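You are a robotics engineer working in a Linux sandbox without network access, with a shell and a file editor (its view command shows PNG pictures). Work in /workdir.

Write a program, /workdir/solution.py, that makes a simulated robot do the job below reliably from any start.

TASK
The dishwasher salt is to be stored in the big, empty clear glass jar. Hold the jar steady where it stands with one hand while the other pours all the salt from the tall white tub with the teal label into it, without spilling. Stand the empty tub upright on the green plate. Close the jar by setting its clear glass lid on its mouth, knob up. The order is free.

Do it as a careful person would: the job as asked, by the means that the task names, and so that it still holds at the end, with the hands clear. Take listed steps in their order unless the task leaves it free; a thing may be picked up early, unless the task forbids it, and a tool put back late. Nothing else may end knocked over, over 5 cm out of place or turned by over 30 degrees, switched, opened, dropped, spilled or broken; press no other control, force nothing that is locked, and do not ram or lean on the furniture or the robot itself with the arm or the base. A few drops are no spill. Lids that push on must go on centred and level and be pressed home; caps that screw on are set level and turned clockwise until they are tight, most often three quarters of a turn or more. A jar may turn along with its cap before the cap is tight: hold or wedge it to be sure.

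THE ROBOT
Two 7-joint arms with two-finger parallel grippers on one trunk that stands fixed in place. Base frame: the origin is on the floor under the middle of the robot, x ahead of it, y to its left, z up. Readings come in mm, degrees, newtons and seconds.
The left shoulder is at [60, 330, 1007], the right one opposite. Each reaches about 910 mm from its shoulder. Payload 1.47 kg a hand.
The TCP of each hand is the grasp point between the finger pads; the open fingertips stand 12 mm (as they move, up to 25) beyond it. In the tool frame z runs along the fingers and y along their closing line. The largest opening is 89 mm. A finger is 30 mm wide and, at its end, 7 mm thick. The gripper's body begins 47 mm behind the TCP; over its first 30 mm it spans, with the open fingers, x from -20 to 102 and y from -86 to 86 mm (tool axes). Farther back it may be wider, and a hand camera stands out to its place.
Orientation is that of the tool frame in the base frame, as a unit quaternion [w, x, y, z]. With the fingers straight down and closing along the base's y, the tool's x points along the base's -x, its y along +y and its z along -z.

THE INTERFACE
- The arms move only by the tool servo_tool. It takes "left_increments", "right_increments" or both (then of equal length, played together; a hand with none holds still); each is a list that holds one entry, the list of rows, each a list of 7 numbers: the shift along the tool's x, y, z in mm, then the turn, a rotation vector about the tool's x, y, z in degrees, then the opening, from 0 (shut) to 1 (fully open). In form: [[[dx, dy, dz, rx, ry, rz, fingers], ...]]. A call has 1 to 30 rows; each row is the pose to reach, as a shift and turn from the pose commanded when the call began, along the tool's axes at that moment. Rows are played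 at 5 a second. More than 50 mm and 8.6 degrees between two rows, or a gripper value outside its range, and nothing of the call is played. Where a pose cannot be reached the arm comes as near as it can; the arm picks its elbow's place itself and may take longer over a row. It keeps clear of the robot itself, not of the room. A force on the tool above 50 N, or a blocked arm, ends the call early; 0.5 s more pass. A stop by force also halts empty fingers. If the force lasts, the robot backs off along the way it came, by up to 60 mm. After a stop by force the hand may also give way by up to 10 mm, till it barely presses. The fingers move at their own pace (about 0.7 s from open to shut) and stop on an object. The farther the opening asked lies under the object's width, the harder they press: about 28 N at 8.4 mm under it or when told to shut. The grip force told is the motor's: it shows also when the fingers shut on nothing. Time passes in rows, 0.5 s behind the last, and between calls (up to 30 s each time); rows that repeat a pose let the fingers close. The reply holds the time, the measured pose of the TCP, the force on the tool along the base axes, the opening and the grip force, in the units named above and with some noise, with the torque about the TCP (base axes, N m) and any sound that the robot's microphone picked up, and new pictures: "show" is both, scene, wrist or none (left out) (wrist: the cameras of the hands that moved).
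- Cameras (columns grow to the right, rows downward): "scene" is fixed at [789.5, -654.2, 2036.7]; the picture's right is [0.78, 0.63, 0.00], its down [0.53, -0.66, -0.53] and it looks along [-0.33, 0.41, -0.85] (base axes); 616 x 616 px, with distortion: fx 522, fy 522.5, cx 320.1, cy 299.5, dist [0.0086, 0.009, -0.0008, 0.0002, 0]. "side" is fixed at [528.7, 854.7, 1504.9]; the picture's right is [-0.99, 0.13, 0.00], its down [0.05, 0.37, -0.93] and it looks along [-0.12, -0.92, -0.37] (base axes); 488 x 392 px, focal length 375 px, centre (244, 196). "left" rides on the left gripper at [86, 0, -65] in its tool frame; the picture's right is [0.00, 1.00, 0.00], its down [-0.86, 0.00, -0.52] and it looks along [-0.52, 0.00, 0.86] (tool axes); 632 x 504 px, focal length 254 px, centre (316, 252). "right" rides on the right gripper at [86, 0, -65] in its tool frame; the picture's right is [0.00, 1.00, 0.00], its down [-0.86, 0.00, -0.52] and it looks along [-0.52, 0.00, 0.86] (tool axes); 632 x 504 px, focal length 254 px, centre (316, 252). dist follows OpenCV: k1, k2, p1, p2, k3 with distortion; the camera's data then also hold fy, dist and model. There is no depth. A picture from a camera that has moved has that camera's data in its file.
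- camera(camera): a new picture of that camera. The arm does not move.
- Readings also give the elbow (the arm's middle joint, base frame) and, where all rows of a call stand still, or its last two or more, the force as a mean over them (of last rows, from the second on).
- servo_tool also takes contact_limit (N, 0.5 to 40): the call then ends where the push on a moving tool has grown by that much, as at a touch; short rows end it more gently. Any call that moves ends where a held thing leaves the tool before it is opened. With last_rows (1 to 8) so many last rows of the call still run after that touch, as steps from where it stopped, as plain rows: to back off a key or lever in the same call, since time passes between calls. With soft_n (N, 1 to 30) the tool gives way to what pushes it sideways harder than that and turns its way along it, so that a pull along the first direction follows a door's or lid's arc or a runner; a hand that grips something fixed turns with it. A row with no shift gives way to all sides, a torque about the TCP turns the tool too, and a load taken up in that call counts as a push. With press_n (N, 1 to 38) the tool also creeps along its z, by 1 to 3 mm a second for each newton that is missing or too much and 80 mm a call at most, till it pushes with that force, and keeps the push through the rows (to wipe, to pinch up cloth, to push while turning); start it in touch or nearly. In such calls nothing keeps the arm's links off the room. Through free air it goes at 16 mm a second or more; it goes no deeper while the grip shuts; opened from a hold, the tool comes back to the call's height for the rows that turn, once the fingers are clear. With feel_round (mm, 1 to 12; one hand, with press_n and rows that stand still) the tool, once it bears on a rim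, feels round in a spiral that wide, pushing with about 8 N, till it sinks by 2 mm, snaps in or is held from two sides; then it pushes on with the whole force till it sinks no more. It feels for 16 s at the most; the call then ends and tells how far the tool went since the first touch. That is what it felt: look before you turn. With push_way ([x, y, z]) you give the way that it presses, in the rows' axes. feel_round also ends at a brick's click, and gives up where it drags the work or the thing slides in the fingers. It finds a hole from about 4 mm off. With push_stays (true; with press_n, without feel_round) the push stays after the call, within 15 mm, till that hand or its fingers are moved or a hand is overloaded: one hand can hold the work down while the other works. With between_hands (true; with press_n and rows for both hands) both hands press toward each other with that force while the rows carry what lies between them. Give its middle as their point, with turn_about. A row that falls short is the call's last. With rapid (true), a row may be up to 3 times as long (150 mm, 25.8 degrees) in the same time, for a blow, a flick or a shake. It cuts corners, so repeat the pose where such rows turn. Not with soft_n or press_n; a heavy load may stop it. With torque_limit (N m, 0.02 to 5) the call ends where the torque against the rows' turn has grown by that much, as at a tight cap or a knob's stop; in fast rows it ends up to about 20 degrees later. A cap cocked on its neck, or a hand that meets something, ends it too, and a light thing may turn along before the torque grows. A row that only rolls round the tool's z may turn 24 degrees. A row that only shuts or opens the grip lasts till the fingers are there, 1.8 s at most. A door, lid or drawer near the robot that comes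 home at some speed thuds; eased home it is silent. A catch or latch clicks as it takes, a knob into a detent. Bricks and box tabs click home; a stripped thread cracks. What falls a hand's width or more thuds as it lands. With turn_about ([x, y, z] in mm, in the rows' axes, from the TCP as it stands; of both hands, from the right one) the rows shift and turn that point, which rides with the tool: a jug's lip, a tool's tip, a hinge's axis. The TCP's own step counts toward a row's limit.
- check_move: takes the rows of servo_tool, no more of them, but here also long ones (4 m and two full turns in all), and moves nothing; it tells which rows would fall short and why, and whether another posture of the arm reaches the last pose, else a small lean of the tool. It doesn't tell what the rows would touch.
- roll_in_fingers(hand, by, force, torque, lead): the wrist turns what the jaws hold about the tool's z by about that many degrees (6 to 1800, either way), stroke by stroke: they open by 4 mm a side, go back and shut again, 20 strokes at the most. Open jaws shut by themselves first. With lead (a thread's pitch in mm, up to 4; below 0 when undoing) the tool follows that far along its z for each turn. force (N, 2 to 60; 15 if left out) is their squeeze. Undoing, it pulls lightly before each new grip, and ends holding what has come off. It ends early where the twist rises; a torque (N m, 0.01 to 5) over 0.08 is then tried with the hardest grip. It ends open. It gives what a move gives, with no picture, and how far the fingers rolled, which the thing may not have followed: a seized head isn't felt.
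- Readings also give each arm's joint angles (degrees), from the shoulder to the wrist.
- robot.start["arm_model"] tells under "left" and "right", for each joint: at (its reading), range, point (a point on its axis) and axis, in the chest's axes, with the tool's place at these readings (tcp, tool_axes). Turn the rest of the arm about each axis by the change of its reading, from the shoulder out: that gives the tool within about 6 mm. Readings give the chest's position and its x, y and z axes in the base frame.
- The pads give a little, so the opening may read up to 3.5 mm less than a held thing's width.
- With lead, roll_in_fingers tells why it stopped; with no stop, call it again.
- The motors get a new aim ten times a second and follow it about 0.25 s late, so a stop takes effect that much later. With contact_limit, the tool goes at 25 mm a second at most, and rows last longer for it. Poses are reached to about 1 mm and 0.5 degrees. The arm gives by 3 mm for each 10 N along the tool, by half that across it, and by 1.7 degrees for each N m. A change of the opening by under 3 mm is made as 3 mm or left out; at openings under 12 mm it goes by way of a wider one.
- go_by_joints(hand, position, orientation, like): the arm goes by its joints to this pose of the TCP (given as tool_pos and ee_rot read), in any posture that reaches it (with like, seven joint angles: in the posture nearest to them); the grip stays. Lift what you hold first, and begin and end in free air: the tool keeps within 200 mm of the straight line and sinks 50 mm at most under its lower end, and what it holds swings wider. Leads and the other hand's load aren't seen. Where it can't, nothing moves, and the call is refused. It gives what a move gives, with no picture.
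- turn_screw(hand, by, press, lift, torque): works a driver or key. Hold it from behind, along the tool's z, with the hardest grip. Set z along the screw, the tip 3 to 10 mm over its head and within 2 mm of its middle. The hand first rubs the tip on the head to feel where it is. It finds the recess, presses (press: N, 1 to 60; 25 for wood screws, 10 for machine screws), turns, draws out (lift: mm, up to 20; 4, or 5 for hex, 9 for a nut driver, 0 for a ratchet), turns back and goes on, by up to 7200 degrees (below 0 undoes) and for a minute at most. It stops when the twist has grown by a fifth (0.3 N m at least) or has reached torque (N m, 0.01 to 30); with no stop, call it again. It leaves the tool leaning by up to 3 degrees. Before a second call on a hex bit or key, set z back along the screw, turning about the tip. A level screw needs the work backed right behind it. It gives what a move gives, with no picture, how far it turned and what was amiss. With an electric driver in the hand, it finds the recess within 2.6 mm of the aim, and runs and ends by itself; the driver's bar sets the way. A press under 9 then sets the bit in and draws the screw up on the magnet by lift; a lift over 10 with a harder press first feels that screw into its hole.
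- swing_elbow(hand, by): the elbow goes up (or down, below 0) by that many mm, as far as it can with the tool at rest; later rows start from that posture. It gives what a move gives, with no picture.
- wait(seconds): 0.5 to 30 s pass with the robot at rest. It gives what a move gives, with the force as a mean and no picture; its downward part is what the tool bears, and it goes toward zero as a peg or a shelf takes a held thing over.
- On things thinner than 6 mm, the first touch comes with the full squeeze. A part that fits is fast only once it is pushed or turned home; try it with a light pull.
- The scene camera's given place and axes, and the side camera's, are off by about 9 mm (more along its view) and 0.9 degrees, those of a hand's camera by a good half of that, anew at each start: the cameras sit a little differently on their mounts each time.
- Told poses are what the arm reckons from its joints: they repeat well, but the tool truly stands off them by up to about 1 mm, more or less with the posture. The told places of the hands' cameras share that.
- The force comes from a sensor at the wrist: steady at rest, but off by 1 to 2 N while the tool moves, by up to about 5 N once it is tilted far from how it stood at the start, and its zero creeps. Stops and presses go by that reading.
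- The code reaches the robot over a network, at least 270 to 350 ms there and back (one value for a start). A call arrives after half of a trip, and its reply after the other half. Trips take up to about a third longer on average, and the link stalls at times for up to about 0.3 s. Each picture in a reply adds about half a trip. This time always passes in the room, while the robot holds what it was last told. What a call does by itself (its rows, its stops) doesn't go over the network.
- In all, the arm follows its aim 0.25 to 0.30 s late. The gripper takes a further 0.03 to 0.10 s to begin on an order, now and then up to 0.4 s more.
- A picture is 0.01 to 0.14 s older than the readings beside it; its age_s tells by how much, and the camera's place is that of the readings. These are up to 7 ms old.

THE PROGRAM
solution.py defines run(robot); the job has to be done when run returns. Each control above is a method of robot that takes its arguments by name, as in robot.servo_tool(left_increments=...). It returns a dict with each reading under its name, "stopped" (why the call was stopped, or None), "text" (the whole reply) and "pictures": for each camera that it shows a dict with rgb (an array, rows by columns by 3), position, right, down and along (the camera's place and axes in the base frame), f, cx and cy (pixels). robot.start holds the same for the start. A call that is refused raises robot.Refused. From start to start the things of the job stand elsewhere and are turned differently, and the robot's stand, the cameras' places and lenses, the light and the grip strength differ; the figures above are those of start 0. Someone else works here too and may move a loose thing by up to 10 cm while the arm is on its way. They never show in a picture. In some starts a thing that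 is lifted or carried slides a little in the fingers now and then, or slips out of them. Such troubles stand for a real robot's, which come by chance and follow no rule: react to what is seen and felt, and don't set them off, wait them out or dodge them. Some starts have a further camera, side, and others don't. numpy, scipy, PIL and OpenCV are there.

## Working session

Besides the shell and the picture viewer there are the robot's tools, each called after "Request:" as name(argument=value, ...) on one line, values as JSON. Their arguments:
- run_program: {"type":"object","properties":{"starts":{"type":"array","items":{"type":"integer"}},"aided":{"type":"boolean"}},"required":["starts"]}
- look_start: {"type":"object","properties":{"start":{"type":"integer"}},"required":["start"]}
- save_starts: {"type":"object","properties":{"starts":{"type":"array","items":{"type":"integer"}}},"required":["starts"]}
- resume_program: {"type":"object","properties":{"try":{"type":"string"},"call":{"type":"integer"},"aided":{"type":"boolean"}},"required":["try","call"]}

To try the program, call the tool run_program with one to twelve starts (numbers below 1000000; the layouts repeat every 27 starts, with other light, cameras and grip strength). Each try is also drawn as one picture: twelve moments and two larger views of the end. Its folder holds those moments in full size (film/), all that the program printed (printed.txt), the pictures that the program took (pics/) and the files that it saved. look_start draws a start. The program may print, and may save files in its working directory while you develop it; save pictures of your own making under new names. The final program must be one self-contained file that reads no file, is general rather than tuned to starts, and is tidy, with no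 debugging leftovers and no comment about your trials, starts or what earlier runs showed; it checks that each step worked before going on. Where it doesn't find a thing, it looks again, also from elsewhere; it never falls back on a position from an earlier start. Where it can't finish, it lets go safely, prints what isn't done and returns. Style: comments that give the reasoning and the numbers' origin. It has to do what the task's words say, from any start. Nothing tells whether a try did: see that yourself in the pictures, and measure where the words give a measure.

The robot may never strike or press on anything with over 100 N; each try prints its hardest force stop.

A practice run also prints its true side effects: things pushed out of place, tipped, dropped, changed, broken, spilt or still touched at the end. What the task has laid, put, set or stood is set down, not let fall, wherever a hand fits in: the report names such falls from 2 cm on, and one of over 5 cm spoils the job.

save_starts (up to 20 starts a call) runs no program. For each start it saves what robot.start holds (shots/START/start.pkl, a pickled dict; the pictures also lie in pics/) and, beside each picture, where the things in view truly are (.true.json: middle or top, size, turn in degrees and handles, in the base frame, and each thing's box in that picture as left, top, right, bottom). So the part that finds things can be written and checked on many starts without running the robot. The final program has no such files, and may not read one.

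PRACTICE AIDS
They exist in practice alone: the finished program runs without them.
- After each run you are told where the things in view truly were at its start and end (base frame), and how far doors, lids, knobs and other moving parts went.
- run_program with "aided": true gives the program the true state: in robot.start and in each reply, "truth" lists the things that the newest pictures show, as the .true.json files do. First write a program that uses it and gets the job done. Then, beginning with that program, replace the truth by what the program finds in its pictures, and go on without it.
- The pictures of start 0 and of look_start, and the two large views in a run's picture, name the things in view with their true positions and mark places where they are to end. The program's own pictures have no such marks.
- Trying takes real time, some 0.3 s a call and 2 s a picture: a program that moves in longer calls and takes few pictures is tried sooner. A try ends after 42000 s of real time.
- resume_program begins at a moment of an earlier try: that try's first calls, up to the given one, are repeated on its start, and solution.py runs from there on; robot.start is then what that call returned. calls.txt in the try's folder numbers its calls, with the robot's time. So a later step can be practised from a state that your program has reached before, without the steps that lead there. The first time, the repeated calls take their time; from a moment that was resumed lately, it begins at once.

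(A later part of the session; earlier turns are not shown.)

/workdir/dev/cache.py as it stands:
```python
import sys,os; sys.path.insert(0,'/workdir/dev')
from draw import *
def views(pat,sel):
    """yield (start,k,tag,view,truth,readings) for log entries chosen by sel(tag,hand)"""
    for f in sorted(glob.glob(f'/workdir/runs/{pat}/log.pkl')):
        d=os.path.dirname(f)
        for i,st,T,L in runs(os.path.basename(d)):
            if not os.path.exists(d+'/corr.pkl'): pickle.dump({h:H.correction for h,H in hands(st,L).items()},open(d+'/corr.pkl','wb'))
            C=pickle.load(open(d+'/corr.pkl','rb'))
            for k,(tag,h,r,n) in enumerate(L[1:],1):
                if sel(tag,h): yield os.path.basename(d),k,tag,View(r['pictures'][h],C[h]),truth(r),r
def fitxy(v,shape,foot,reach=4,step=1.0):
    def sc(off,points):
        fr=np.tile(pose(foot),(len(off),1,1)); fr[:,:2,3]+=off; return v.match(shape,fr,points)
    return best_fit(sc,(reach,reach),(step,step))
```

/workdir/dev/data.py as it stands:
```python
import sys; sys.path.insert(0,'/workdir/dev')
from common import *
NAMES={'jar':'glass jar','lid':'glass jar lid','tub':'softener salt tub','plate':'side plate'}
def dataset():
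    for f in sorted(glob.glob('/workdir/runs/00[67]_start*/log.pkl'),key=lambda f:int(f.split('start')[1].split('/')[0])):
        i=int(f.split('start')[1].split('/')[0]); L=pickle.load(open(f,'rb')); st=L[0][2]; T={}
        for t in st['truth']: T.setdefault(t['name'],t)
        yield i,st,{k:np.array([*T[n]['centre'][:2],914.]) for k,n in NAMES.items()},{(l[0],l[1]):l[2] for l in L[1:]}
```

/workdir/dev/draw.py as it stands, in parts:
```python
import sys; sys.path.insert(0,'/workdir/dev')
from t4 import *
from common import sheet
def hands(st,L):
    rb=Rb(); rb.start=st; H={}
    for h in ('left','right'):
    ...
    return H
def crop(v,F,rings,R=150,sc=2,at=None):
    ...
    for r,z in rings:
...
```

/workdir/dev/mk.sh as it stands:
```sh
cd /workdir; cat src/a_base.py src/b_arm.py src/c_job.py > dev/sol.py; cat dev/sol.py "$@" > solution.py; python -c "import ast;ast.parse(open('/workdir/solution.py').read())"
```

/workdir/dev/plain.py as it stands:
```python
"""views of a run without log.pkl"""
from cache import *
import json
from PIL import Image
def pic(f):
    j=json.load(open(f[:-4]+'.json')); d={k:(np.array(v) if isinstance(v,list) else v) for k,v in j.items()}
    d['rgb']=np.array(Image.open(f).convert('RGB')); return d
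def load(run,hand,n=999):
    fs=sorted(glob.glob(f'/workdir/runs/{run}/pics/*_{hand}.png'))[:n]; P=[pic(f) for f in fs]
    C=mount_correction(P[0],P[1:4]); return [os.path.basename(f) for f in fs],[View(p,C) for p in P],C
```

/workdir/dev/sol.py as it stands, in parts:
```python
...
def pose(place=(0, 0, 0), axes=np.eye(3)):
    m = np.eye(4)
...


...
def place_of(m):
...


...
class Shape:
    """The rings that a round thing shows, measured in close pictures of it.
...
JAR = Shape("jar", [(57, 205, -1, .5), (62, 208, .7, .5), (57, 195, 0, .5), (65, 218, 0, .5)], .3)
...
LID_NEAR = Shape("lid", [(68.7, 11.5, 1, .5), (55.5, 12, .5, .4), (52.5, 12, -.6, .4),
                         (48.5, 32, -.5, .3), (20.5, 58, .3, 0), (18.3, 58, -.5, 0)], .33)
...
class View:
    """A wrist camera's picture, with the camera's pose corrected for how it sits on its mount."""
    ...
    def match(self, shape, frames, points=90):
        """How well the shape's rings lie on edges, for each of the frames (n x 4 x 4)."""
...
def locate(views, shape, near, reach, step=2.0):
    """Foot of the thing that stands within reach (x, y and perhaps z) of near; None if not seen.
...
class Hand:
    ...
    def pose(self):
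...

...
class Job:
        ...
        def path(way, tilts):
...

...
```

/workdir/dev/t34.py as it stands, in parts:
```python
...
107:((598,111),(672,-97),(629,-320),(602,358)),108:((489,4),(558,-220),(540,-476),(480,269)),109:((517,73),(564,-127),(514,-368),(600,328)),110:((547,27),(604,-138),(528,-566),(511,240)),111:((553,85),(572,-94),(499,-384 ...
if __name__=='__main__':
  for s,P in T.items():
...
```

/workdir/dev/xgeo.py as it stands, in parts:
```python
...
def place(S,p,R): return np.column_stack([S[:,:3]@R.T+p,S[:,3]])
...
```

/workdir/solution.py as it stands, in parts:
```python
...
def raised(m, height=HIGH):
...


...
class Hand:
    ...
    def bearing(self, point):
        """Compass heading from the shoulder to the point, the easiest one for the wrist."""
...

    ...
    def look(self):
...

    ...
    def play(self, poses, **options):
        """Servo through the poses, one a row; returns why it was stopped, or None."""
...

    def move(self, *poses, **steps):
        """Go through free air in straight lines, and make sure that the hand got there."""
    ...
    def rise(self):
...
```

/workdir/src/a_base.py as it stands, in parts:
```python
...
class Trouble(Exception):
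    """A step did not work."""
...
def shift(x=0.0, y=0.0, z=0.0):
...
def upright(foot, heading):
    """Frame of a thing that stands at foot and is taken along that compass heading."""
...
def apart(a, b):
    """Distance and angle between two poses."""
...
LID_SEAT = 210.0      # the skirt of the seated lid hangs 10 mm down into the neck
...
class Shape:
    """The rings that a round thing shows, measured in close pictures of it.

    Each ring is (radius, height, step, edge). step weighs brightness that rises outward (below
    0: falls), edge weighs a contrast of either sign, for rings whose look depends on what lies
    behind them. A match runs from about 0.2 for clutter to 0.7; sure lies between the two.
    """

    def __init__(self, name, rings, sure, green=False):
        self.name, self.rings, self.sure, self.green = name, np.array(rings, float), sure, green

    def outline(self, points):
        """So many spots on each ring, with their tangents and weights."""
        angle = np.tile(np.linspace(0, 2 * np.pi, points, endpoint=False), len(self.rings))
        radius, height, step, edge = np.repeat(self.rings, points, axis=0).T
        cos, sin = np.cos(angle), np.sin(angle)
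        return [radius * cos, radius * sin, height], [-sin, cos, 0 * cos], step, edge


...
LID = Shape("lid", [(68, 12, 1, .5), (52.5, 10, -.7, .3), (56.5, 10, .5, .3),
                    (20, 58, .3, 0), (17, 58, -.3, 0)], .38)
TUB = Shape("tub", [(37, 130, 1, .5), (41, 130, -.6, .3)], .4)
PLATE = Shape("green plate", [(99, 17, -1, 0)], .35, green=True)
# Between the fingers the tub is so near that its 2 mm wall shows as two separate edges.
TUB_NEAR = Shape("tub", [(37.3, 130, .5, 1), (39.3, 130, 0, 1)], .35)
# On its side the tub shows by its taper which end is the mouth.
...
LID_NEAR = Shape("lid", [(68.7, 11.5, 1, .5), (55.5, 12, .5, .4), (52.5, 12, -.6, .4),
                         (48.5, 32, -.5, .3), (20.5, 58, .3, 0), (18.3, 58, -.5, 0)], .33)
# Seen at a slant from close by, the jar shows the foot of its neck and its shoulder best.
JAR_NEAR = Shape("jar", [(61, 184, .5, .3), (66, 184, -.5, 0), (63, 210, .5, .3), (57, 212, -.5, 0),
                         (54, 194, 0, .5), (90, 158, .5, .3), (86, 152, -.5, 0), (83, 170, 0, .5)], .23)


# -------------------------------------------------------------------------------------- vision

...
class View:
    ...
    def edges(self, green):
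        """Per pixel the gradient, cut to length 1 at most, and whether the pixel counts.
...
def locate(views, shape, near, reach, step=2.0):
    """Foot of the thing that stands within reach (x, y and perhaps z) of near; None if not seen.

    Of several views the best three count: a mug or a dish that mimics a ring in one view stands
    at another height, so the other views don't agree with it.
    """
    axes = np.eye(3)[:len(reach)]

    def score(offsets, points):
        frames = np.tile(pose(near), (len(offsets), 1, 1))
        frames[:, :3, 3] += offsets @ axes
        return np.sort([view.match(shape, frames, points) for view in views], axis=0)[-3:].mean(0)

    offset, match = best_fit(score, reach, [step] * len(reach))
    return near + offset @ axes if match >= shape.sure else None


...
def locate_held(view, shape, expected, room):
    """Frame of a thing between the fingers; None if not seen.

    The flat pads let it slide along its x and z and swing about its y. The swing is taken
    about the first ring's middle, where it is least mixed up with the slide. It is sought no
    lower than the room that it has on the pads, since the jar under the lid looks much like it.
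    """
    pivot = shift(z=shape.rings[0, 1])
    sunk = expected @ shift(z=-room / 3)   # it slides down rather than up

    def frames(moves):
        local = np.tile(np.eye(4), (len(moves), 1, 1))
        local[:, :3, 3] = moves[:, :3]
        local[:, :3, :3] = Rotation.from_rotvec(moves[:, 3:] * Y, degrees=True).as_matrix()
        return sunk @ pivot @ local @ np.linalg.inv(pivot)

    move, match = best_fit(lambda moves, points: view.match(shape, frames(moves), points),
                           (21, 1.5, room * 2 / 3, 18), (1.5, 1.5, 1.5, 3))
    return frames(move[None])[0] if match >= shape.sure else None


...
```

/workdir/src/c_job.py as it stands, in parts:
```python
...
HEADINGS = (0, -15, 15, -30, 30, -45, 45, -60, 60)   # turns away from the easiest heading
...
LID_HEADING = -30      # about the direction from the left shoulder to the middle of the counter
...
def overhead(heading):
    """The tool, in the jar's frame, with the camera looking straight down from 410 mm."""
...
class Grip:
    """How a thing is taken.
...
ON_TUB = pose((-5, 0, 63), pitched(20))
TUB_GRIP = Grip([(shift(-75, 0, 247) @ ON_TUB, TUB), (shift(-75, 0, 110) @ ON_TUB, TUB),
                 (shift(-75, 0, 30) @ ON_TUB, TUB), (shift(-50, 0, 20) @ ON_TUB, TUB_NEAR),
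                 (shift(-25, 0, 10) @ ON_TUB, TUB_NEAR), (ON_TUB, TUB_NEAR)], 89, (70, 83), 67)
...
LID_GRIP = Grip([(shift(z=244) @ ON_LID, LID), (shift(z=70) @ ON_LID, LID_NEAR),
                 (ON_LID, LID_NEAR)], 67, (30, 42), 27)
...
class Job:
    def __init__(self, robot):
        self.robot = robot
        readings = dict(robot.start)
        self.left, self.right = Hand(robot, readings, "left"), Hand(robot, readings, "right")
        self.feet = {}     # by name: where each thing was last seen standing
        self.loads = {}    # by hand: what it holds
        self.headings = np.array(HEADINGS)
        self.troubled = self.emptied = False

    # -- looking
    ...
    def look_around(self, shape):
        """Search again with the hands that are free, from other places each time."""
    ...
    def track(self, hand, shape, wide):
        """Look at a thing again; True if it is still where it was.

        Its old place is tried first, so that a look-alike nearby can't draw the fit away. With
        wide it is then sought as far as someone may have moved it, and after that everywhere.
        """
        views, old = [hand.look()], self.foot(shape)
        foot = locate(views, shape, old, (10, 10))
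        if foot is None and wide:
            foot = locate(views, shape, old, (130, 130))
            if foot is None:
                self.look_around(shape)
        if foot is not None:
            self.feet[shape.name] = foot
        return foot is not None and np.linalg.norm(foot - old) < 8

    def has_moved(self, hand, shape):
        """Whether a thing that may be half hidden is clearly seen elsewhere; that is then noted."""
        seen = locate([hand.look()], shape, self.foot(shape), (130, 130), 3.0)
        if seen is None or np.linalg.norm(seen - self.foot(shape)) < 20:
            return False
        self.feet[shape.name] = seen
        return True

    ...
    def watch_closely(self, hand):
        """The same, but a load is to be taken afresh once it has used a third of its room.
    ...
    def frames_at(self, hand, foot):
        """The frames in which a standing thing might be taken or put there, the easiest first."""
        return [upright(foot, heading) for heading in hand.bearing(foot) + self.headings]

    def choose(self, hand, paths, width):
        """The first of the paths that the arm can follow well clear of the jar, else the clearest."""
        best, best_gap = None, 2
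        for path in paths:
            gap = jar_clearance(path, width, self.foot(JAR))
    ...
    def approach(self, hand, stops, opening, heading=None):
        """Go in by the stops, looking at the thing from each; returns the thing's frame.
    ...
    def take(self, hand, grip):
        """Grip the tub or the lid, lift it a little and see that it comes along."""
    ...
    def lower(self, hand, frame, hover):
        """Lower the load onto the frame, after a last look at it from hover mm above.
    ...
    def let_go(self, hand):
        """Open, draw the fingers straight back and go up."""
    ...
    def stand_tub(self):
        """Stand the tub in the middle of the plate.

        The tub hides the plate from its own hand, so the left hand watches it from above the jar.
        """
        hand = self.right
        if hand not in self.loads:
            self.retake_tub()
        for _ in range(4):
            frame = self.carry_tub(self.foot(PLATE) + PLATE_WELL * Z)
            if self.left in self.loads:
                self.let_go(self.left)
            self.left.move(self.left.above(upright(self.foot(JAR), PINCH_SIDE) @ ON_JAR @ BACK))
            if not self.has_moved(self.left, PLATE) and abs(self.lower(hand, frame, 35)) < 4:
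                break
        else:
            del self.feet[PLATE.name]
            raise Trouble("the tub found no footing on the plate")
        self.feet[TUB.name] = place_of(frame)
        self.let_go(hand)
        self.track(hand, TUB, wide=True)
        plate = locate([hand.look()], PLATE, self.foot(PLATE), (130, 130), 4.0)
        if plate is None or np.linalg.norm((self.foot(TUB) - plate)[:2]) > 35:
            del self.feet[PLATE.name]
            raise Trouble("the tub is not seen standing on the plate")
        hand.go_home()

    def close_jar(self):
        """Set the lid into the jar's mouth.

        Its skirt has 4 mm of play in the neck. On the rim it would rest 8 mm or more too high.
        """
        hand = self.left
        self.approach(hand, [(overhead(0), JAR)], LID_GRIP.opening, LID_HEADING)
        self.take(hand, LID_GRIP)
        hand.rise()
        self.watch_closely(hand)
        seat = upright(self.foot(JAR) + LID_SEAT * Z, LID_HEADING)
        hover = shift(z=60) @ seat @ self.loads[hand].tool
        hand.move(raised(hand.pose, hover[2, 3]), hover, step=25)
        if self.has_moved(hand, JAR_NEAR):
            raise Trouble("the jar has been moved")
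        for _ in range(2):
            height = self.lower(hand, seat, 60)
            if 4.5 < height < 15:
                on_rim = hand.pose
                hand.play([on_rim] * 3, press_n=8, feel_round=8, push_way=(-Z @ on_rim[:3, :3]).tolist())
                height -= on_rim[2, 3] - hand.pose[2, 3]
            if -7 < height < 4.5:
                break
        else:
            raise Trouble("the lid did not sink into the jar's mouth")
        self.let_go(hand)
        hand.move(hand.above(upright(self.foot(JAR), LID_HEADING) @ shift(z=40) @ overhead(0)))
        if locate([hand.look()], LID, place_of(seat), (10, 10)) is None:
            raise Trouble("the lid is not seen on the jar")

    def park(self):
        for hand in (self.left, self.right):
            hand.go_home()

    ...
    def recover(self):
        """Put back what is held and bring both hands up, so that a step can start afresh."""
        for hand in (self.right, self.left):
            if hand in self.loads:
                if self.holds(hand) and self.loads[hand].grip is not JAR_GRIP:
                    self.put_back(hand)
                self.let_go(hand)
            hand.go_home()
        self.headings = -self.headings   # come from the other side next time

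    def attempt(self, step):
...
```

View /workdir/v/a.png

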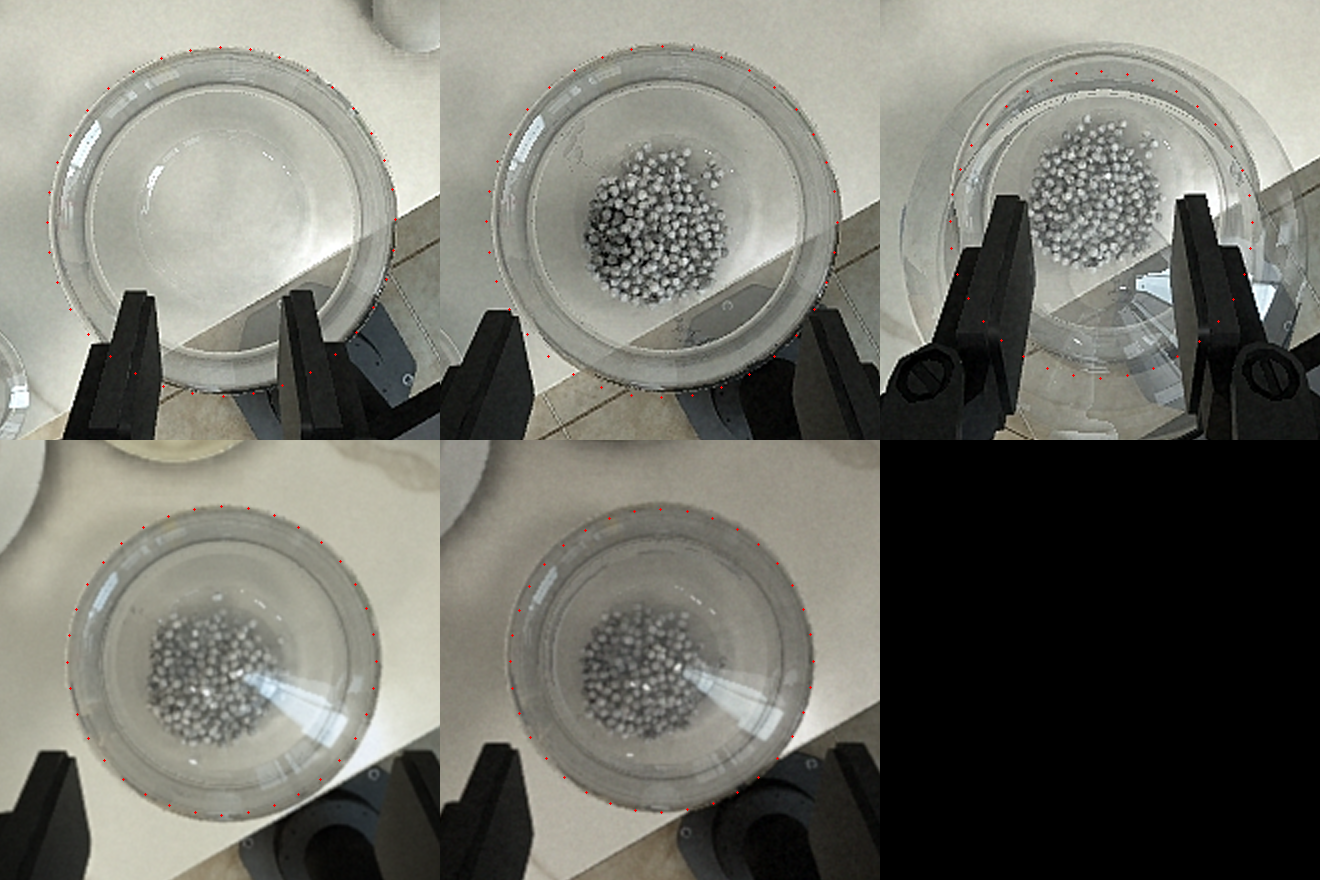

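```bash
cd /workdir/dev; cat > t41.py <<'E'
from cache import *
D={'open':[],'closed':[]}
R=sorted(os.path.basename(os.path.dirname(f)) for f in glob.glob('/workdir/runs/0[12]*/log.pkl'))
R=list({r.split('_')[1]:r for r in R}.values())
for run in R:
    try:
        seen=set()
        for _,k,tag,v,T,r in views(run,lambda t,h:t.startswith('picture<look<close_jar') or 'approach<close_jar' in t):
            key='open' if 'approach' in tag else 'closed'
            if key in seen or 'glass jar' not in T: continue
            seen.add(key); c=np.array(T['glass jar']['centre'])
            if key=='closed':
                c=np.array(T['glass jar lid']['centre'])
                if abs(c[2]-1156)>2: continue
            v.rgb=v.rgb.astype(np.uint8); D[key].append((run,v.rgb,v.camera,v.tool,np.r_[c[:2],914+210.]))
    except KeyError: pass
pickle.dump(D,open('t41.pkl','wb')); print({k:len(v) for k,v in D.items()})
E
python t41.py; cat > t42.py <<'E'
from t34 import *
def mk(rgb,cam,tool):
    p=dict(rgb=rgb,position=place_of(cam),right=cam[:3,0],down=cam[:3,1],along=cam[:3,2],f=253.5,cx=316.,cy=252.); return View(p,np.eye(4))
D={k:[(r,mk(a,b,c),f) for r,a,b,c,f in L] for k,L in pickle.load(open('t41.pkl','rb')).items()}
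fs,V,C=load('023_start108','left',24); D['closed'].append(('108',V[fs.index('123_left.png')],np.r_[491,3,1124.])); D['open'].append(('108',V[fs.index('096_left.png')],np.r_[491,3,1124.]))
if __name__=='__main__':
  RS=np.arange(12,78,1.0)
  for key,L in D.items():
    A=[];B=[]
    for r,v,f in L:
        o=fitxy(v,LID_NEAR if key=='closed' else Shape('',JAR.rings-(0,210,0,0),0),f,4,1)[0]; F=pose(f+np.r_[o,0])[None]
        A.append([v.match(Shape('',[(x,11.5,1,0)],0),F)[0] for x in RS]); B.append([v.match(Shape('',[(x,11.5,0,1)],0),F)[0] for x in RS])
    D[key]=(np.array(A),np.array(B))
  for i,x in enumerate(RS): print(x,*[f"{k} step {np.round(np.percentile(D[k][0][:,i],[5,50,95]),2)} edge {np.round(np.percentile(D[k][1][:,i],[5,50,95]),2)}" for k in D]) if x>44 or 20<x<30 else None
  print(D['closed'][0][-1][-18:].round(2))
E
python t42.py
```

```text
{'open': 59, 'closed': 58}
21.0 open step [-0.05  0.15  0.29] edge [-0.04  0.07  0.19] closed step [-0.15  0.02  0.17] edge [-0.16 -0.04  0.1 ]
22.0 open step [0.01 0.18 0.32] edge [-0.04  0.1   0.2 ] closed step [-0.2  -0.    0.14] edge [-0.15 -0.04  0.1 ]
23.0 open step [0.08 0.22 0.37] edge [-0.04  0.12  0.23] closed step [-0.2   0.    0.15] edge [-0.11 -0.02  0.14]
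24.0 open step [0.1  0.25 0.39] edge [0.01 0.11 0.2 ] closed step [-0.13  0.08  0.2 ] edge [-0.1   0.04  0.2 ]
25.0 open step [0.14 0.28 0.42] edge [0.02 0.13 0.22] closed step [-0.05  0.15  0.34] edge [-0.05  0.11  0.22]
26.0 open step [0.13 0.3  0.43] edge [0.03 0.16 0.26] closed step [0.01 0.2  0.36] edge [-0.05  0.07  0.23]
27.0 open step [0.2  0.33 0.49] edge [0.1  0.17 0.3 ] closed step [0.06 0.21 0.37] edge [-0.03  0.1   0.18]
28.0 open step [0.24 0.38 0.5 ] edge [0.1  0.2  0.32] closed step [0.09 0.25 0.37] edge [-0.02  0.08  0.19]
29.0 open step [0.2  0.4  0.55] edge [0.14 0.25 0.37] closed step [0.21 0.32 0.43] edge [-0.01  0.09  0.19]
45.0 open step [0.06 0.2  0.3 ] edge [-0.    0.05  0.11] closed step [0.02 0.13 0.32] edge [-0.04  0.02  0.09]
46.0 open step [0.06 0.17 0.26] edge [0.   0.04 0.11] closed step [-0.1   0.16  0.31] edge [0.02 0.08 0.25]
47.0 open step [0.03 0.15 0.25] edge [-0.    0.04  0.11] closed step [-0.07  0.11  0.33] edge [0.17 0.33 0.5 ]
48.0 open step [-0.02  0.1   0.25] edge [-0.01  0.05  0.13] closed step [-0.24 -0.01  0.29] edge [0.22 0.36 0.52]
49.0 open step [-0.17  0.    0.31] edge [0.06 0.22 0.37] closed step [-0.52 -0.2   0.03] edge [0.14 0.22 0.34]
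50.0 open step [-0.37 -0.11  0.22] edge [0.33 0.49 0.58] closed step [-0.57 -0.43 -0.21] edge [0.14 0.22 0.37]
51.0 open step [-0.68 -0.43 -0.22] edge [0.43 0.54 0.69] closed step [-0.66 -0.53 -0.25] edge [0.18 0.32 0.44]
52.0 open step [-0.95 -0.9  -0.77] edge [0.65 0.8  0.89] closed step [-0.85 -0.77 -0.45] edge [0.36 0.56 0.7 ]
53.0 open step [-0.97 -0.85 -0.55] edge [0.58 0.75 0.92] closed step [-0.93 -0.86 -0.77] edge [0.65 0.76 0.85]
54.0 open step [-0.69 -0.18  0.09] edge [0.45 0.55 0.73] closed step [-0.88 -0.81 -0.66] edge [0.52 0.68 0.79]
55.0 open step [0.14 0.45 0.66] edge [0.22 0.41 0.56] closed step [-0.41 -0.12  0.32] edge [0.04 0.24 0.44]
56.0 open step [0.3  0.5  0.76] edge [0.31 0.45 0.63] closed step [0.3  0.68 0.85] edge [0.37 0.52 0.69]
57.0 open step [0.23 0.4  0.66] edge [0.26 0.37 0.55] closed step [0.46 0.64 0.78] edge [0.32 0.46 0.58]
58.0 open step [0.25 0.4  0.6 ] edge [0.23 0.35 0.53] closed step [0.15 0.32 0.53] edge [0.17 0.26 0.39]
59.0 open step [0.09 0.32 0.52] edge [0.12 0.25 0.47] closed step [0.08 0.24 0.39] edge [0.17 0.27 0.38]
60.0 open step [-0.08  0.09  0.28] edge [0.01 0.12 0.27] closed step [0.2  0.31 0.52] edge [0.23 0.32 0.46]
61.0 open step [-0.34 -0.2  -0.05] edge [0.03 0.15 0.33] closed step [0.03 0.3  0.45] edge [0.15 0.28 0.4 ]
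62.0 open step [-0.7  -0.55 -0.21] edge [0.25 0.41 0.53] closed step [-0.43 -0.04  0.21] edge [0.08 0.18 0.29]
63.0 open step [-0.88 -0.67 -0.22] edge [0.46 0.59 0.75] closed step [-0.72 -0.42 -0.1 ] edge [0.15 0.32 0.49]
64.0 open step [-0.82 -0.21  0.1 ] edge [0.43 0.63 0.79] closed step [-0.71 -0.44 -0.18] edge [0.19 0.34 0.51]
65.0 open step [-0.23  0.41  0.71] edge [0.43 0.63 0.76] closed step [-0.76 -0.6  -0.32] edge [0.25 0.43 0.62]
66.0 open step [0.44 0.8  0.95] edge [0.53 0.78 0.89] closed step [-0.69 -0.59 -0.22] edge [0.39 0.54 0.63]
67.0 open step [0.28 0.69 0.94] edge [0.3  0.68 0.87] closed step [-0.48 -0.02  0.54] edge [0.3  0.47 0.66]
68.0 open step [0.02 0.35 0.68] edge [0.16 0.41 0.7 ] closed step [0.27 0.63 0.92] edge [0.4  0.72 0.86]
69.0 open step [-0.14  0.13  0.39] edge [0.02 0.14 0.37] closed step [0.66 0.83 0.97] edge [0.7  0.83 0.93]
70.0 open step [-0.17  0.02  0.16] edge [-0.    0.04  0.11] closed step [0.43 0.72 0.93] edge [0.57 0.69 0.86]
71.0 open step [-0.15  0.    0.13] edge [-0.    0.04  0.1 ] closed step [0.19 0.45 0.69] edge [0.1  0.47 0.73]
72.0 open step [-0.12  0.03  0.13] edge [-0.01  0.04  0.09] closed step [-0.06  0.14  0.43] edge [0.   0.11 0.43]
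73.0 open step [-0.13  0.02  0.14] edge [-0.02  0.05  0.09] closed step [-0.13  0.01  0.23] edge [-0.02  0.02  0.14]
74.0 open step [-0.13  0.02  0.12] edge [-0.02  0.05  0.1 ] closed step [-0.13 -0.01  0.1 ] edge [-0.02  0.02  0.09]
75.0 open step [-0.17  0.02  0.1 ] edge [-0.03  0.04  0.1 ] closed step [-0.13 -0.01  0.1 ] edge [-0.01  0.02  0.07]
76.0 open step [-0.17  0.    0.11] edge [-0.04  0.03  0.1 ] closed step [-0.13 -0.01  0.11] edge [-0.01  0.02  0.06]
77.0 open step [-0.19 -0.    0.1 ] edge [-0.05  0.01  0.1 ] closed step [-0.13  0.    0.12] edge [-0.    0.03  0.06]
[ 0.4   0.37 -0.02 -0.21 -0.09 -0.11 -0.32 -0.36 -0.1   0.18  0.32  0.34  0.4   0.39  0.19  0.07  0.06  0.04]
```

```bash
cd /workdir/dev; cat > t43.py <<'E'
from t42 import *
for rings in ([(69.3,11.5,1,.5),(65.5,11.5,-1,0)],[(69.3,11.5,1,1),(65.5,11.5,-1,0)],[(69.3,11.5,.5,1),(65.5,11.5,-.7,0)],[(69.3,11.5,0,1)],[(69.3,11.5,.5,1),(65.5,11.5,-.7,0),(47.6,11.5,0,.5)],[(69.3,11.5,.5,1),(65.5,11.5,-.7,0),(54,11.5,-.5,0)]):
    sh=Shape('',rings,0); print(rings)
    for dz in (0,-4,4):
        o=[]
        for k,L in D.items():
            S=[fitxy(v,sh,f+dz*Z,10,2)[1] for r,v,f in L]; o.append(f"{k} {np.round(np.percentile(S,[0,5,50,95,100]),2)} 108:{S[-1]:.2f}")
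        print('  ',dz,*o)
r,v,f=D['closed'][-1]; cv2.imwrite('/workdir/v/a.png',crop(v,pose(f),[(69.3,11.5)],R=110,sc=3)[...,::-1])
E
python t43.py
```

```text
[(69.3, 11.5, 1, 0.5), (65.5, 11.5, -1, 0)]
   0 open [0.28 0.29 0.38 0.46 0.5 ] 108:0.43 closed [0.6  0.69 0.81 0.87 0.88] 108:0.67
   -4 open [0.28 0.31 0.42 0.8  0.82] 108:0.82 closed [0.34 0.45 0.67 0.86 0.87] 108:0.34
   4 open [0.22 0.27 0.35 0.42 0.46] 108:0.43 closed [0.28 0.32 0.59 0.78 0.83] 108:0.83
[(69.3, 11.5, 1, 1), (65.5, 11.5, -1, 0)]
   0 open [0.3  0.31 0.39 0.46 0.5 ] 108:0.45 closed [0.59 0.71 0.82 0.87 0.88] 108:0.68
   -4 open [0.31 0.33 0.45 0.79 0.81] 108:0.81 closed [0.39 0.49 0.66 0.86 0.87] 108:0.39
   4 open [0.25 0.28 0.36 0.43 0.46] 108:0.43 closed [0.31 0.35 0.6  0.8  0.83] 108:0.83
[(69.3, 11.5, 0.5, 1), (65.5, 11.5, -0.7, 0)]
   0 open [0.3  0.32 0.39 0.45 0.49] 108:0.44 closed [0.59 0.7  0.82 0.87 0.88] 108:0.70
   -4 open [0.33 0.34 0.45 0.78 0.79] 108:0.79 closed [0.45 0.54 0.67 0.86 0.87] 108:0.45
   4 open [0.27 0.28 0.35 0.42 0.45] 108:0.42 closed [0.33 0.36 0.6  0.8  0.83] 108:0.83
[(69.3, 11.5, 0, 1)]
   0 open [0.38 0.42 0.46 0.54 0.55] 108:0.55 closed [0.63 0.77 0.88 0.95 0.96] 108:0.80
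   -4 open [0.41 0.47 0.59 0.75 0.8 ] 108:0.75 closed [0.68 0.73 0.83 0.93 0.93] 108:0.74
   4 open [0.35 0.38 0.43 0.49 0.52] 108:0.45 closed [0.47 0.53 0.71 0.87 0.91] 108:0.85
[(69.3, 11.5, 0.5, 1), (65.5, 11.5, -0.7, 0), (47.6, 11.5, 0, 0.5)]
   0 open [0.3  0.31 0.37 0.42 0.45] 108:0.39 closed [0.58 0.64 0.72 0.78 0.8 ] 108:0.64
   -4 open [0.27 0.3  0.38 0.62 0.65] 108:0.64 closed [0.41 0.48 0.6  0.74 0.8 ] 108:0.41
   4 open [0.28 0.28 0.35 0.41 0.42] 108:0.38 closed [0.3  0.33 0.54 0.72 0.74] 108:0.74
[(69.3, 11.5, 0.5, 1), (65.5, 11.5, -0.7, 0), (54, 11.5, -0.5, 0)]
   0 open [0.24 0.28 0.33 0.4  0.43] 108:0.43 closed [0.61 0.71 0.8  0.85 0.85] 108:0.71
   -4 open [0.31 0.35 0.52 0.8  0.83] 108:0.80 closed [0.46 0.58 0.7  0.84 0.87] 108:0.46
   4 open [0.24 0.25 0.28 0.33 0.37] 108:0.33 closed [0.32 0.34 0.53 0.73 0.78] 108:0.75
```

View /workdir/v/a.png

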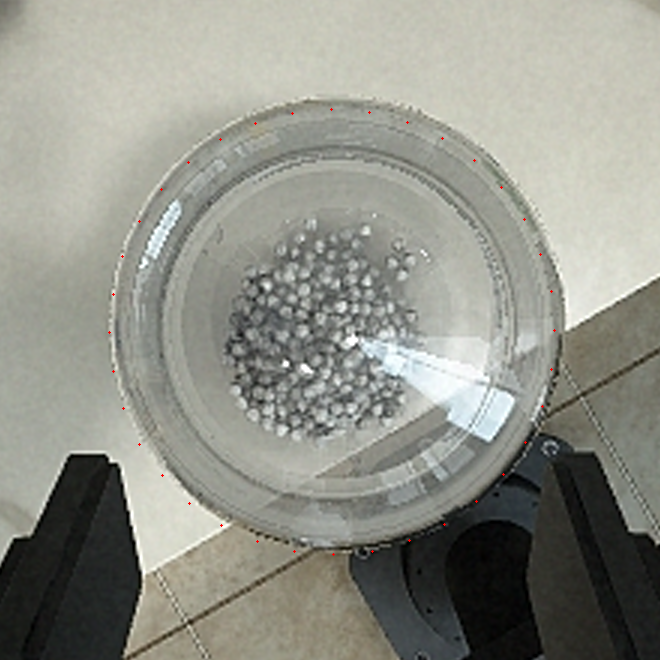

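```bash
cd /workdir/dev; cat > t44.py <<'E'
from t42 import *
for rings in ([(66,218,.5,1),(62.5,218,-.7,0)],[(66,218,1,1),(63,218,-1,0)],[(66,218,.5,1)]):
    sh=Shape('',rings,0); Zs={}
    for k,L in D.items():
        for r,v,f in L:
            g=locate([v],sh,f-210*Z,(10,10,20)); Zs.setdefault(r,{})[k]=(g[2]-914,v.match(sh,pose(g)[None])[0],*(g-f)[:2])
    A=np.array([(z['open']+z['closed']) for z in Zs.values() if len(z)==2]); P=lambda a:np.round(np.percentile(a,[0,5,50,95,100]),2)
    print(rings,len(A),'\n open z',P(A[:,0]),'sc',P(A[:,1]),'\n closed z',P(A[:,4]),'sc',P(A[:,5]),'\n diff',P(A[:,4]-A[:,0]),'\n xy',P(A[:,2]),P(A[:,3]))
E
python t44.py
```

```text
[(66, 218, 0.5, 1), (62.5, 218, -0.7, 0)] 59 
 open z [0.24 2.3  4.16 6.64 7.44] sc [0.7  0.76 0.86 0.91 0.94] 
 closed z [ 9.48 10.42 13.88 16.49 17.8 ] sc [0.79 0.8  0.85 0.88 0.89] 
 diff [ 6.72  7.17  9.76 10.96 11.24] 
 xy [-2.   -1.56  0.    1.56  4.  ] [-4.6  -2.17 -0.24  1.04  1.6 ]
[(66, 218, 1, 1), (63, 218, -1, 0)] 59 
 open z [-0.08  1.96  3.6   6.18  7.36] sc [0.71 0.76 0.87 0.92 0.93] 
 closed z [ 8.84 10.2  13.16 15.68 17.4 ] sc [0.77 0.79 0.84 0.88 0.89] 
 diff [ 6.08  6.98  9.52 11.   11.16] 
 xy [-1.76 -1.45  0.    1.44  3.84] [-4.44 -2.   -0.24  1.17  1.76]
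[(66, 218, 0.5, 1)] 59 
 open z [0.4  2.04 4.12 6.36 7.52] sc [0.75 0.81 0.89 0.94 0.96] 
 closed z [ 9.48 10.39 14.   16.24 17.84] sc [0.81 0.84 0.91 0.96 0.97] 
 diff [ 6.4   7.02  9.84 10.64 10.92] 
 xy [-2.   -1.62 -0.16  1.58  4.  ] [-4.76 -2.26 -0.44  1.04  1.84]
```

```bash
cd /workdir; python - <<'E'
def rep(s,a,b):
    assert s.count(a)==1,(s.count(a),a); return s.replace(a,b)
p='src/a_base.py'; s=open(p).read()
s=rep(s,'''    behind them. A match runs from about 0.2 for clutter to 0.7; sure lies between the two.
    """

    def __init__(self, name, rings, sure, green=False):
        self.name, self.rings, self.sure, self.green = name, np.array(rings, float), sure, green
''','''    behind them. A match runs from about 0.2 for clutter to 0.7; sure lies between the two.
    near marks a shape that is seen so large that one picture also tells its height.
    """

    def __init__(self, name, rings, sure, green=False, near=False):
        self.name, self.rings, self.sure = name, np.array(rings, float), sure
        self.green, self.near = green, near

    def is_seen(self, match, expected):
        """Whether a match counts; a faint one does where a wide search ends at the expected place."""
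        return match >= self.sure * (0.6 if expected else 1)
''')
s=rep(s,'''(39.3, 130, 0, 1)], .35)''','''(39.3, 130, 0, 1)], .35, near=True)''')
s=rep(s,'''# Between the fingers the tub is so near that its 2 mm wall shows as two separate edges.''','''# From close by the tub's 2 mm wall shows as two separate edges.''')
s=rep(s,'''(18.3, 58, -.5, 0)], .33)''','''(18.3, 58, -.5, 0)], .33, near=True)''')
s=rep(s,'''(83, 170, 0, .5)], .23)
''','''(83, 170, 0, .5)], .23)
# From straight above, the jar's lip and the edge of a lid on it show as the same dark band.
BRIM = Shape("jar", [(66.7, 220, .5, 1), (63.2, 220, -.7, 0)], .4)
''')
s=rep(s,'''    return near + offset @ axes if match >= shape.sure else None
''','''    expected = reach[0] > 100 and np.linalg.norm(offset) < 8
    return near + offset @ axes if shape.is_seen(match, expected) else None
''')
s=rep(s,'''    return frames(move[None])[0] if match >= shape.sure else None
''','''    frame = frames(move[None])[0]
    return frame if shape.is_seen(match, max(apart(frame, expected)) < 4) else None
''')
open(p,'w').write(s)

p='src/c_job.py'; s=open(p).read()
s=rep(s,'''TUB_GRIP = Grip([(shift(-75, 0, 247) @ ON_TUB, TUB), (shift(-75, 0, 110) @ ON_TUB, TUB),
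                 (shift(-75, 0, 30) @ ON_TUB, TUB), (shift(-50, 0, 20) @ ON_TUB, TUB_NEAR),''','''TUB_GRIP = Grip([(shift(-75, 0, 247) @ ON_TUB, TUB), (shift(-75, 0, 110) @ ON_TUB, TUB_NEAR),
                 (shift(-75, 0, 30) @ ON_TUB, TUB_NEAR), (shift(-50, 0, 20) @ ON_TUB, TUB_NEAR),''')
s=rep(s,'''        self.headings = np.array(HEADINGS)
        self.troubled = self.emptied = False
''','''        self.setbacks = 0
        self.open_brim = np.inf
        self.troubled = self.emptied = False
''')
a=s.index("        Its old place is tried first"); b=s.index("    def has_moved")
s=s[:a]+'''        Its old place is tried first, so that a look-alike nearby can't draw the fit away. It is
        then sought as far as someone may have moved it, and with wide after that everywhere.
        The hand may be a few mm off its told height, which a near look takes out.
        """
        views, old = [hand.look()], self.foot(shape)
        foot = locate(views, shape, old, (12, 12, 6) if shape.near else (12, 12))
        if foot is None:
            foot = locate(views, shape, old, (130, 130))
        if foot is None:
            if wide:
                self.look_around(shape)
            return False
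        self.feet[shape.name] = foot
        return np.linalg.norm((foot - old)[:2]) < 10

'''+s[b:]
s=rep(s,'''        """The frames in which a standing thing might be taken or put there, the easiest first."""
        return [upright(foot, heading) for heading in hand.bearing(foot) + self.headings]
''','''        """The frames in which a standing thing might be taken or put there, the easiest first.

        After each setback the hand comes from another side, for another view and another path.
        """
        easiest = hand.bearing(foot) + HEADINGS[self.setbacks % 3]
        return [upright(foot, easiest + heading) for heading in HEADINGS]
''')
s=rep(s,'''        self.headings = -self.headings   # come from the other side next time
''','''        self.setbacks += 1
''')
s=rep(s,'''        The tub hides the plate from its own hand, so the left hand watches it from above the jar.
''','''        The tub hides the plate from its own hand, so the left hand watches it from above the jar.
        On the plate's rim the tub would rest 11 mm too high.
''')
s=rep(s,'''abs(self.lower(hand, frame, 35)) < 4:''','''-11 < self.lower(hand, frame, 35) < 7:''')
a=s.index("    def close_jar"); b=s.index("    def park")
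s=s[:a]+'''    def jar_is_closed(self):
        """Look down on the jar, which also renews its place.

        The clear lid hardly shows, but it is 3 mm wider all round than the jar's lip. That makes
        the brim seem 10 mm nearer than it did while the jar was open.
        """
        self.approach(self.left, [(shift(z=20) @ overhead(0), JAR)], LID_GRIP.opening, LID_HEADING)
        brim = locate([self.left.look()], BRIM, self.foot(JAR), (10, 10, 20))
        if brim is None:
            raise Trouble("the jar's brim is not seen")
        self.open_brim = min(self.open_brim, brim[2])
        return brim[2] > self.open_brim + 4

    def close_jar(self):
        """Set the lid into the jar's mouth.

        Its skirt has 4 mm of play in the neck. On the rim it would rest 8 mm or more too high;
        that is counted from where the same hand saw it stand on the counter.
        """
        hand = self.left
        if self.jar_is_closed():
            return
        self.take(hand, LID_GRIP)
        hand.rise()
        self.watch_closely(hand)
        seat = upright((*self.foot(JAR)[:2], self.foot(LID)[2] + LID_SEAT), LID_HEADING)
        hover = shift(z=60) @ seat @ self.loads[hand].tool
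        hand.move(raised(hand.pose, hover[2, 3]), hover, step=25)
        if self.has_moved(hand, JAR_NEAR):
            raise Trouble("the jar has been moved")
        for _ in range(2):
            height = self.lower(hand, seat, 60)
            if 4.5 < height < 15:
                on_rim = hand.pose
                hand.play([on_rim] * 3, press_n=8, feel_round=8, push_way=(-Z @ on_rim[:3, :3]).tolist())
                height -= on_rim[2, 3] - hand.pose[2, 3]
            if -11 < height < 4.5:
                break
        else:
            raise Trouble("the lid did not sink into the jar's mouth")
        self.let_go(hand)
        if not self.jar_is_closed():
            raise Trouble("the lid is not seen on the jar")

'''+s[b:]
open(p,'w').write(s)
E
sh dev/mk.sh; awk 'length>110' solution.py; cd dev; cat dry.py | head -70; cat > t45.py <<'E'
from t42 import *
# JAR template on the closed jar, and what a wide search does with it
for k,L in D.items():
    A=[]
    for r,v,f in L:
        g=locate([v],JAR,f-210*Z,(12,12)); A.append((np.nan,)*3 if g is None else (*(g-f)[:2],v.match(JAR,pose(g)[None])[0]))
    A=np.array(A); print(k,np.isnan(A[:,0]).sum(),np.round(np.nanpercentile(A,[0,5,50,95,100],axis=0),2).T)
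E
python t45.py
```

```text
import sys; sys.path.insert(0,'/workdir/dev')
import sol; from sol import *
from chain import Chain
from data import pickle,glob,NAMES
import json,io,contextlib
class Refused(Exception): pass
class Fake:
    Refused=Refused
    def __init__(s,st):
        s.start=st; s.ch={h:Chain(st,h) for h in('left','right')}; s.q={h:np.array(st[h+'_joint angles'],float) for h in s.ch}; s.w={'left':89,'right':89}; s.obj={'left':12,'right':75}; [c.limits.__setitem__((3,1),170) for c in s.ch.values()]
    def rep(s):
        r={'stopped':None}
        for h in s.ch:
            m=s.ch[h].forward(s.q[h])[0]; r[h+'_tool_pos']=place_of(m); r[h+'_ee_rot']=np.roll(Rotation.from_matrix(m[:3,:3]).as_quat(),1); r[h+'_joint angles']=s.q[h]; r[h+'_gripper_width']=s.w[h]
        return r
    def servo_tool(s,left_increments=None,right_increments=None,**k):
        h='left' if left_increments else 'right'; rows=(left_increments or right_increments)[0]; m=s.ch[h].forward(s.q[h])[0]
        for row in rows:
            q=s.ch[h].solve(m@small_move(np.array(row[:6])),s.q[h])
            if q is not None: s.q[h]=q
            s.w[h]=row[6]*89 if row[6]>0 else s.obj[h]
        return s.rep()
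    def go_by_joints(s,hand,position,orientation,like):
        s.q[hand]=np.array(like,float); return s.rep()
    def check_move(s,left_increments=None,right_increments=None):
        h='left' if left_increments else 'right'; rows=(left_increments or right_increments)[0]; m=s.ch[h].forward(s.q[h])[0]
        return {'text':'every row is in reach' if s.ch[h].follow(s.q[h],[m@small_move(np.array(r[:6])) for r in rows]) is not None else 'no'}
class Dry(Job):
    def survey(s):
        for hand in (s.left,s.right):
            hand.readings.update(s.robot.rep()); st=hand.stations(); hand.swing(st[0]); hand.move(*st,st[0])
        s.feet.update(s.T)
    def track(s,*a,**k): return True
    def watch(s,hand): pass
    def lower(s,hand,frame,hover): hand.move(shift(z=35)@frame@s.loads[hand].tool,frame@s.loads[hand].tool); return 0
    def close_jar(s): s.robot.obj['left']=37; Job.close_jar(s)
    def choose(s,hand,paths,width):
        p=Job.choose(s,hand,paths,width); f=p[-1]; s.info.append((round(np.degrees(np.arctan2(f[1,2],f[0,2]))-hand.bearing(place_of(f))),round(p[max(0,len(p)-3)][2,3]-914),round(jar_clearance(p,width,s.foot(JAR))))); return p
    def look_around(s,shape): pass
Hand.look=lambda s:None; Hand.picture=lambda s:None; sol.salt_left=lambda *a:False; sol.locate=lambda v,sh,near,*a:near
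def layout(i):
    T={}
    for f in glob.glob(f'/workdir/shots/{i}/pics/*.true.json')+glob.glob(f'/workdir/shots/{i}/*.true.json'):
        d=json.load(open(f)); d=d if isinstance(d,list) else d.get('things',d)
        for t in d: T.setdefault(t['name'],t)
    return {s.name:np.array([*T[NAMES[k]]['centre'][:2],914.]) for k,s in (('jar',JAR),('lid',LID),('tub',TUB),('plate',PLATE)) if NAMES[k] in T}
def dry(st,T):
    j=Dry(Fake(st)); j.T=dict(T); j.info=[]
    for step in (j.survey,j.pour,j.stand_tub,j.close_jar,j.park):
        try:
            with contextlib.redirect_stdout(io.StringIO()): step()
        except Trouble as e:
            import traceback; tb=[f'{f.name}:{f.lineno}' for f in traceback.extract_tb(e.__traceback__)][1:]
            return f'{step.__name__}: {e} {tb}',j.info
    return None,j.info
RAD={'jar':93,'lid':70,'tub':40,'green plate':100}
if __name__=='__main__':
    rng=np.random.default_rng(int(sys.argv[2]) if len(sys.argv)>2 else 0)
    for i in range(27):
        st=pickle.load(open(f'/workdir/shots/{i}/start.pkl','rb')); T=layout(i)
        if len(T)<4: print(i,'missing'); continue
        if sys.argv[1]=='plain': print(i,[T[k][:2].round().tolist() for k in T],*dry(st,T),flush=True); continue
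        for k in T:
            while True:
                a=rng.uniform(0,2*np.pi); U=dict(T); U[k]=T[k]+rng.uniform(60,100)*np.array([np.cos(a),np.sin(a),0])
                if all(np.linalg.norm(U[k]-U[o])>RAD[k]+RAD[o]+20 for o in T if o!=k): break
            e,info=dry(st,U)
            if e: print(i,k,[U[k][:2].round().tolist() for k in U],e,info,flush=True)
open 0 [[-1.24 -0.76  0.4   1.57  5.  ]
 [-4.84 -2.16 -0.48  0.42  1.  ]
 [ 0.56  0.59  0.66  0.74  0.75]]
closed 0 [[-2.24 -0.86  1.4   3.16  3.84]
 [-3.   -1.87  0.4   2.16  2.6 ]
 [ 0.47  0.5   0.56  0.63  0.65]]
```

```bash
cd /workdir/dev; python - <<'E'
s=open('dry.py').read()
s=s.replace("    def look_around(s,shape): pass","    def look_around(s,shape): pass\n    def jar_is_closed(s): Job.jar_is_closed(s); s.asked=getattr(s,'asked',0)+1; return s.asked>1")
s=s.replace("j.info=[]\n","j.info=[]; j.setbacks=int(os.environ.get('SB',0))\n").replace("import json,io","import os,json,io")
open('dry.py','w').write(s)
E
for b in 0 1 2; do SB=$b python dry.py plain | grep -v None; done; python dry.py moved 1; python - <<'E'
import pickle,numpy as np
for r,o in pickle.load(open('/workdir/dev/t37.pkl','rb')):
    if any(np.abs(v[:3]).max()>3.3 for v in o.values()): print(r,{k:np.round(v[:4],1).tolist() for k,v in o.items()})
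E
cd ..; sh dev/mk.sh dev/hook.py
```

```text
012_start18 {'jar2': [-1.4, -4.2, 1.0, 0.4], 'jar3': [-1.2, -3.6, 1.0, 0.3], 'tub3': [-1.4, 0.8, 0.8, 0.9], 'tub6': [-0.4, 1.1, 0.4, 0.6], 'lid2': [1.6, -2.2, 0.8, 0.6], 'lid3': [1.2, -2.6, 1.2, 0.7]}
014_start12 {'jar2': [-0.4, -1.2, -1.0, 0.4], 'jar3': [0.0, -0.4, -0.7, 0.3], 'tub3': [-1.0, 0.4, 0.8, 0.9], 'tub6': [-0.9, 1.0, 0.4, 0.7], 'lid2': [-11.4, 0.0, -6.4, 0.2], 'lid3': [0.2, -1.2, -1.2, 0.6]}
019_start40 {'jar2': [-0.6, 0.4, -0.4, 0.4], 'jar3': [-0.2, -3.8, -5.2, 0.3], 'tub3': [-0.4, -0.8, 0.6, 0.9], 'tub6': [1.0, -0.2, -0.2, 0.7], 'lid2': [0.6, 0.4, -0.1, 0.6], 'lid3': [0.2, 0.2, 0.0, 0.7]}
020_start57 {'jar2': [3.2, 1.0, -0.8, 0.4], 'jar3': [3.6, 0.2, -1.2, 0.3], 'tub3': [-1.2, -1.2, 0.8, 0.9], 'tub6': [0.0, -0.6, 0.0, 0.8], 'lid2': [3.4, 1.4, -0.6, 0.6], 'lid3': [2.6, 1.2, -1.0, 0.7]}
020_start58 {'jar2': [-1.4, -1.2, -1.0, 0.4], 'jar3': [-1.7, -7.0, -6.3, 0.3], 'tub3': [-1.8, -0.8, 0.8, 0.9], 'tub6': [-0.2, -0.4, -0.4, 0.9], 'lid2': [1.2, -0.6, 1.2, 0.6], 'lid3': [1.0, -0.8, -0.2, 0.7]}
021_start65 {'jar2': [-1.6, -0.2, 2.2, 0.4], 'jar3': [-1.2, -0.6, 1.6, 0.3], 'tub3': [-1.1, 0.4, 2.2, 0.9], 'tub6': [0.2, 0.4, 1.2, 0.8], 'lid2': [-12.0, 8.4, -0.9, 0.6], 'lid3': [0.0, -1.2, 0.7, 0.5]}
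022_start71 {'jar2': [0.2, -3.1, -4.6, 0.3], 'jar3': [0.4, 0.0, -1.0, 0.3], 'tub3': [-1.4, 0.0, 0.8, 0.9], 'tub6': [0.2, -0.4, -0.2, 0.9], 'lid2': [1.4, 0.2, 0.8, 0.7], 'lid3': [0.6, -0.2, -0.7, 0.8]}
```

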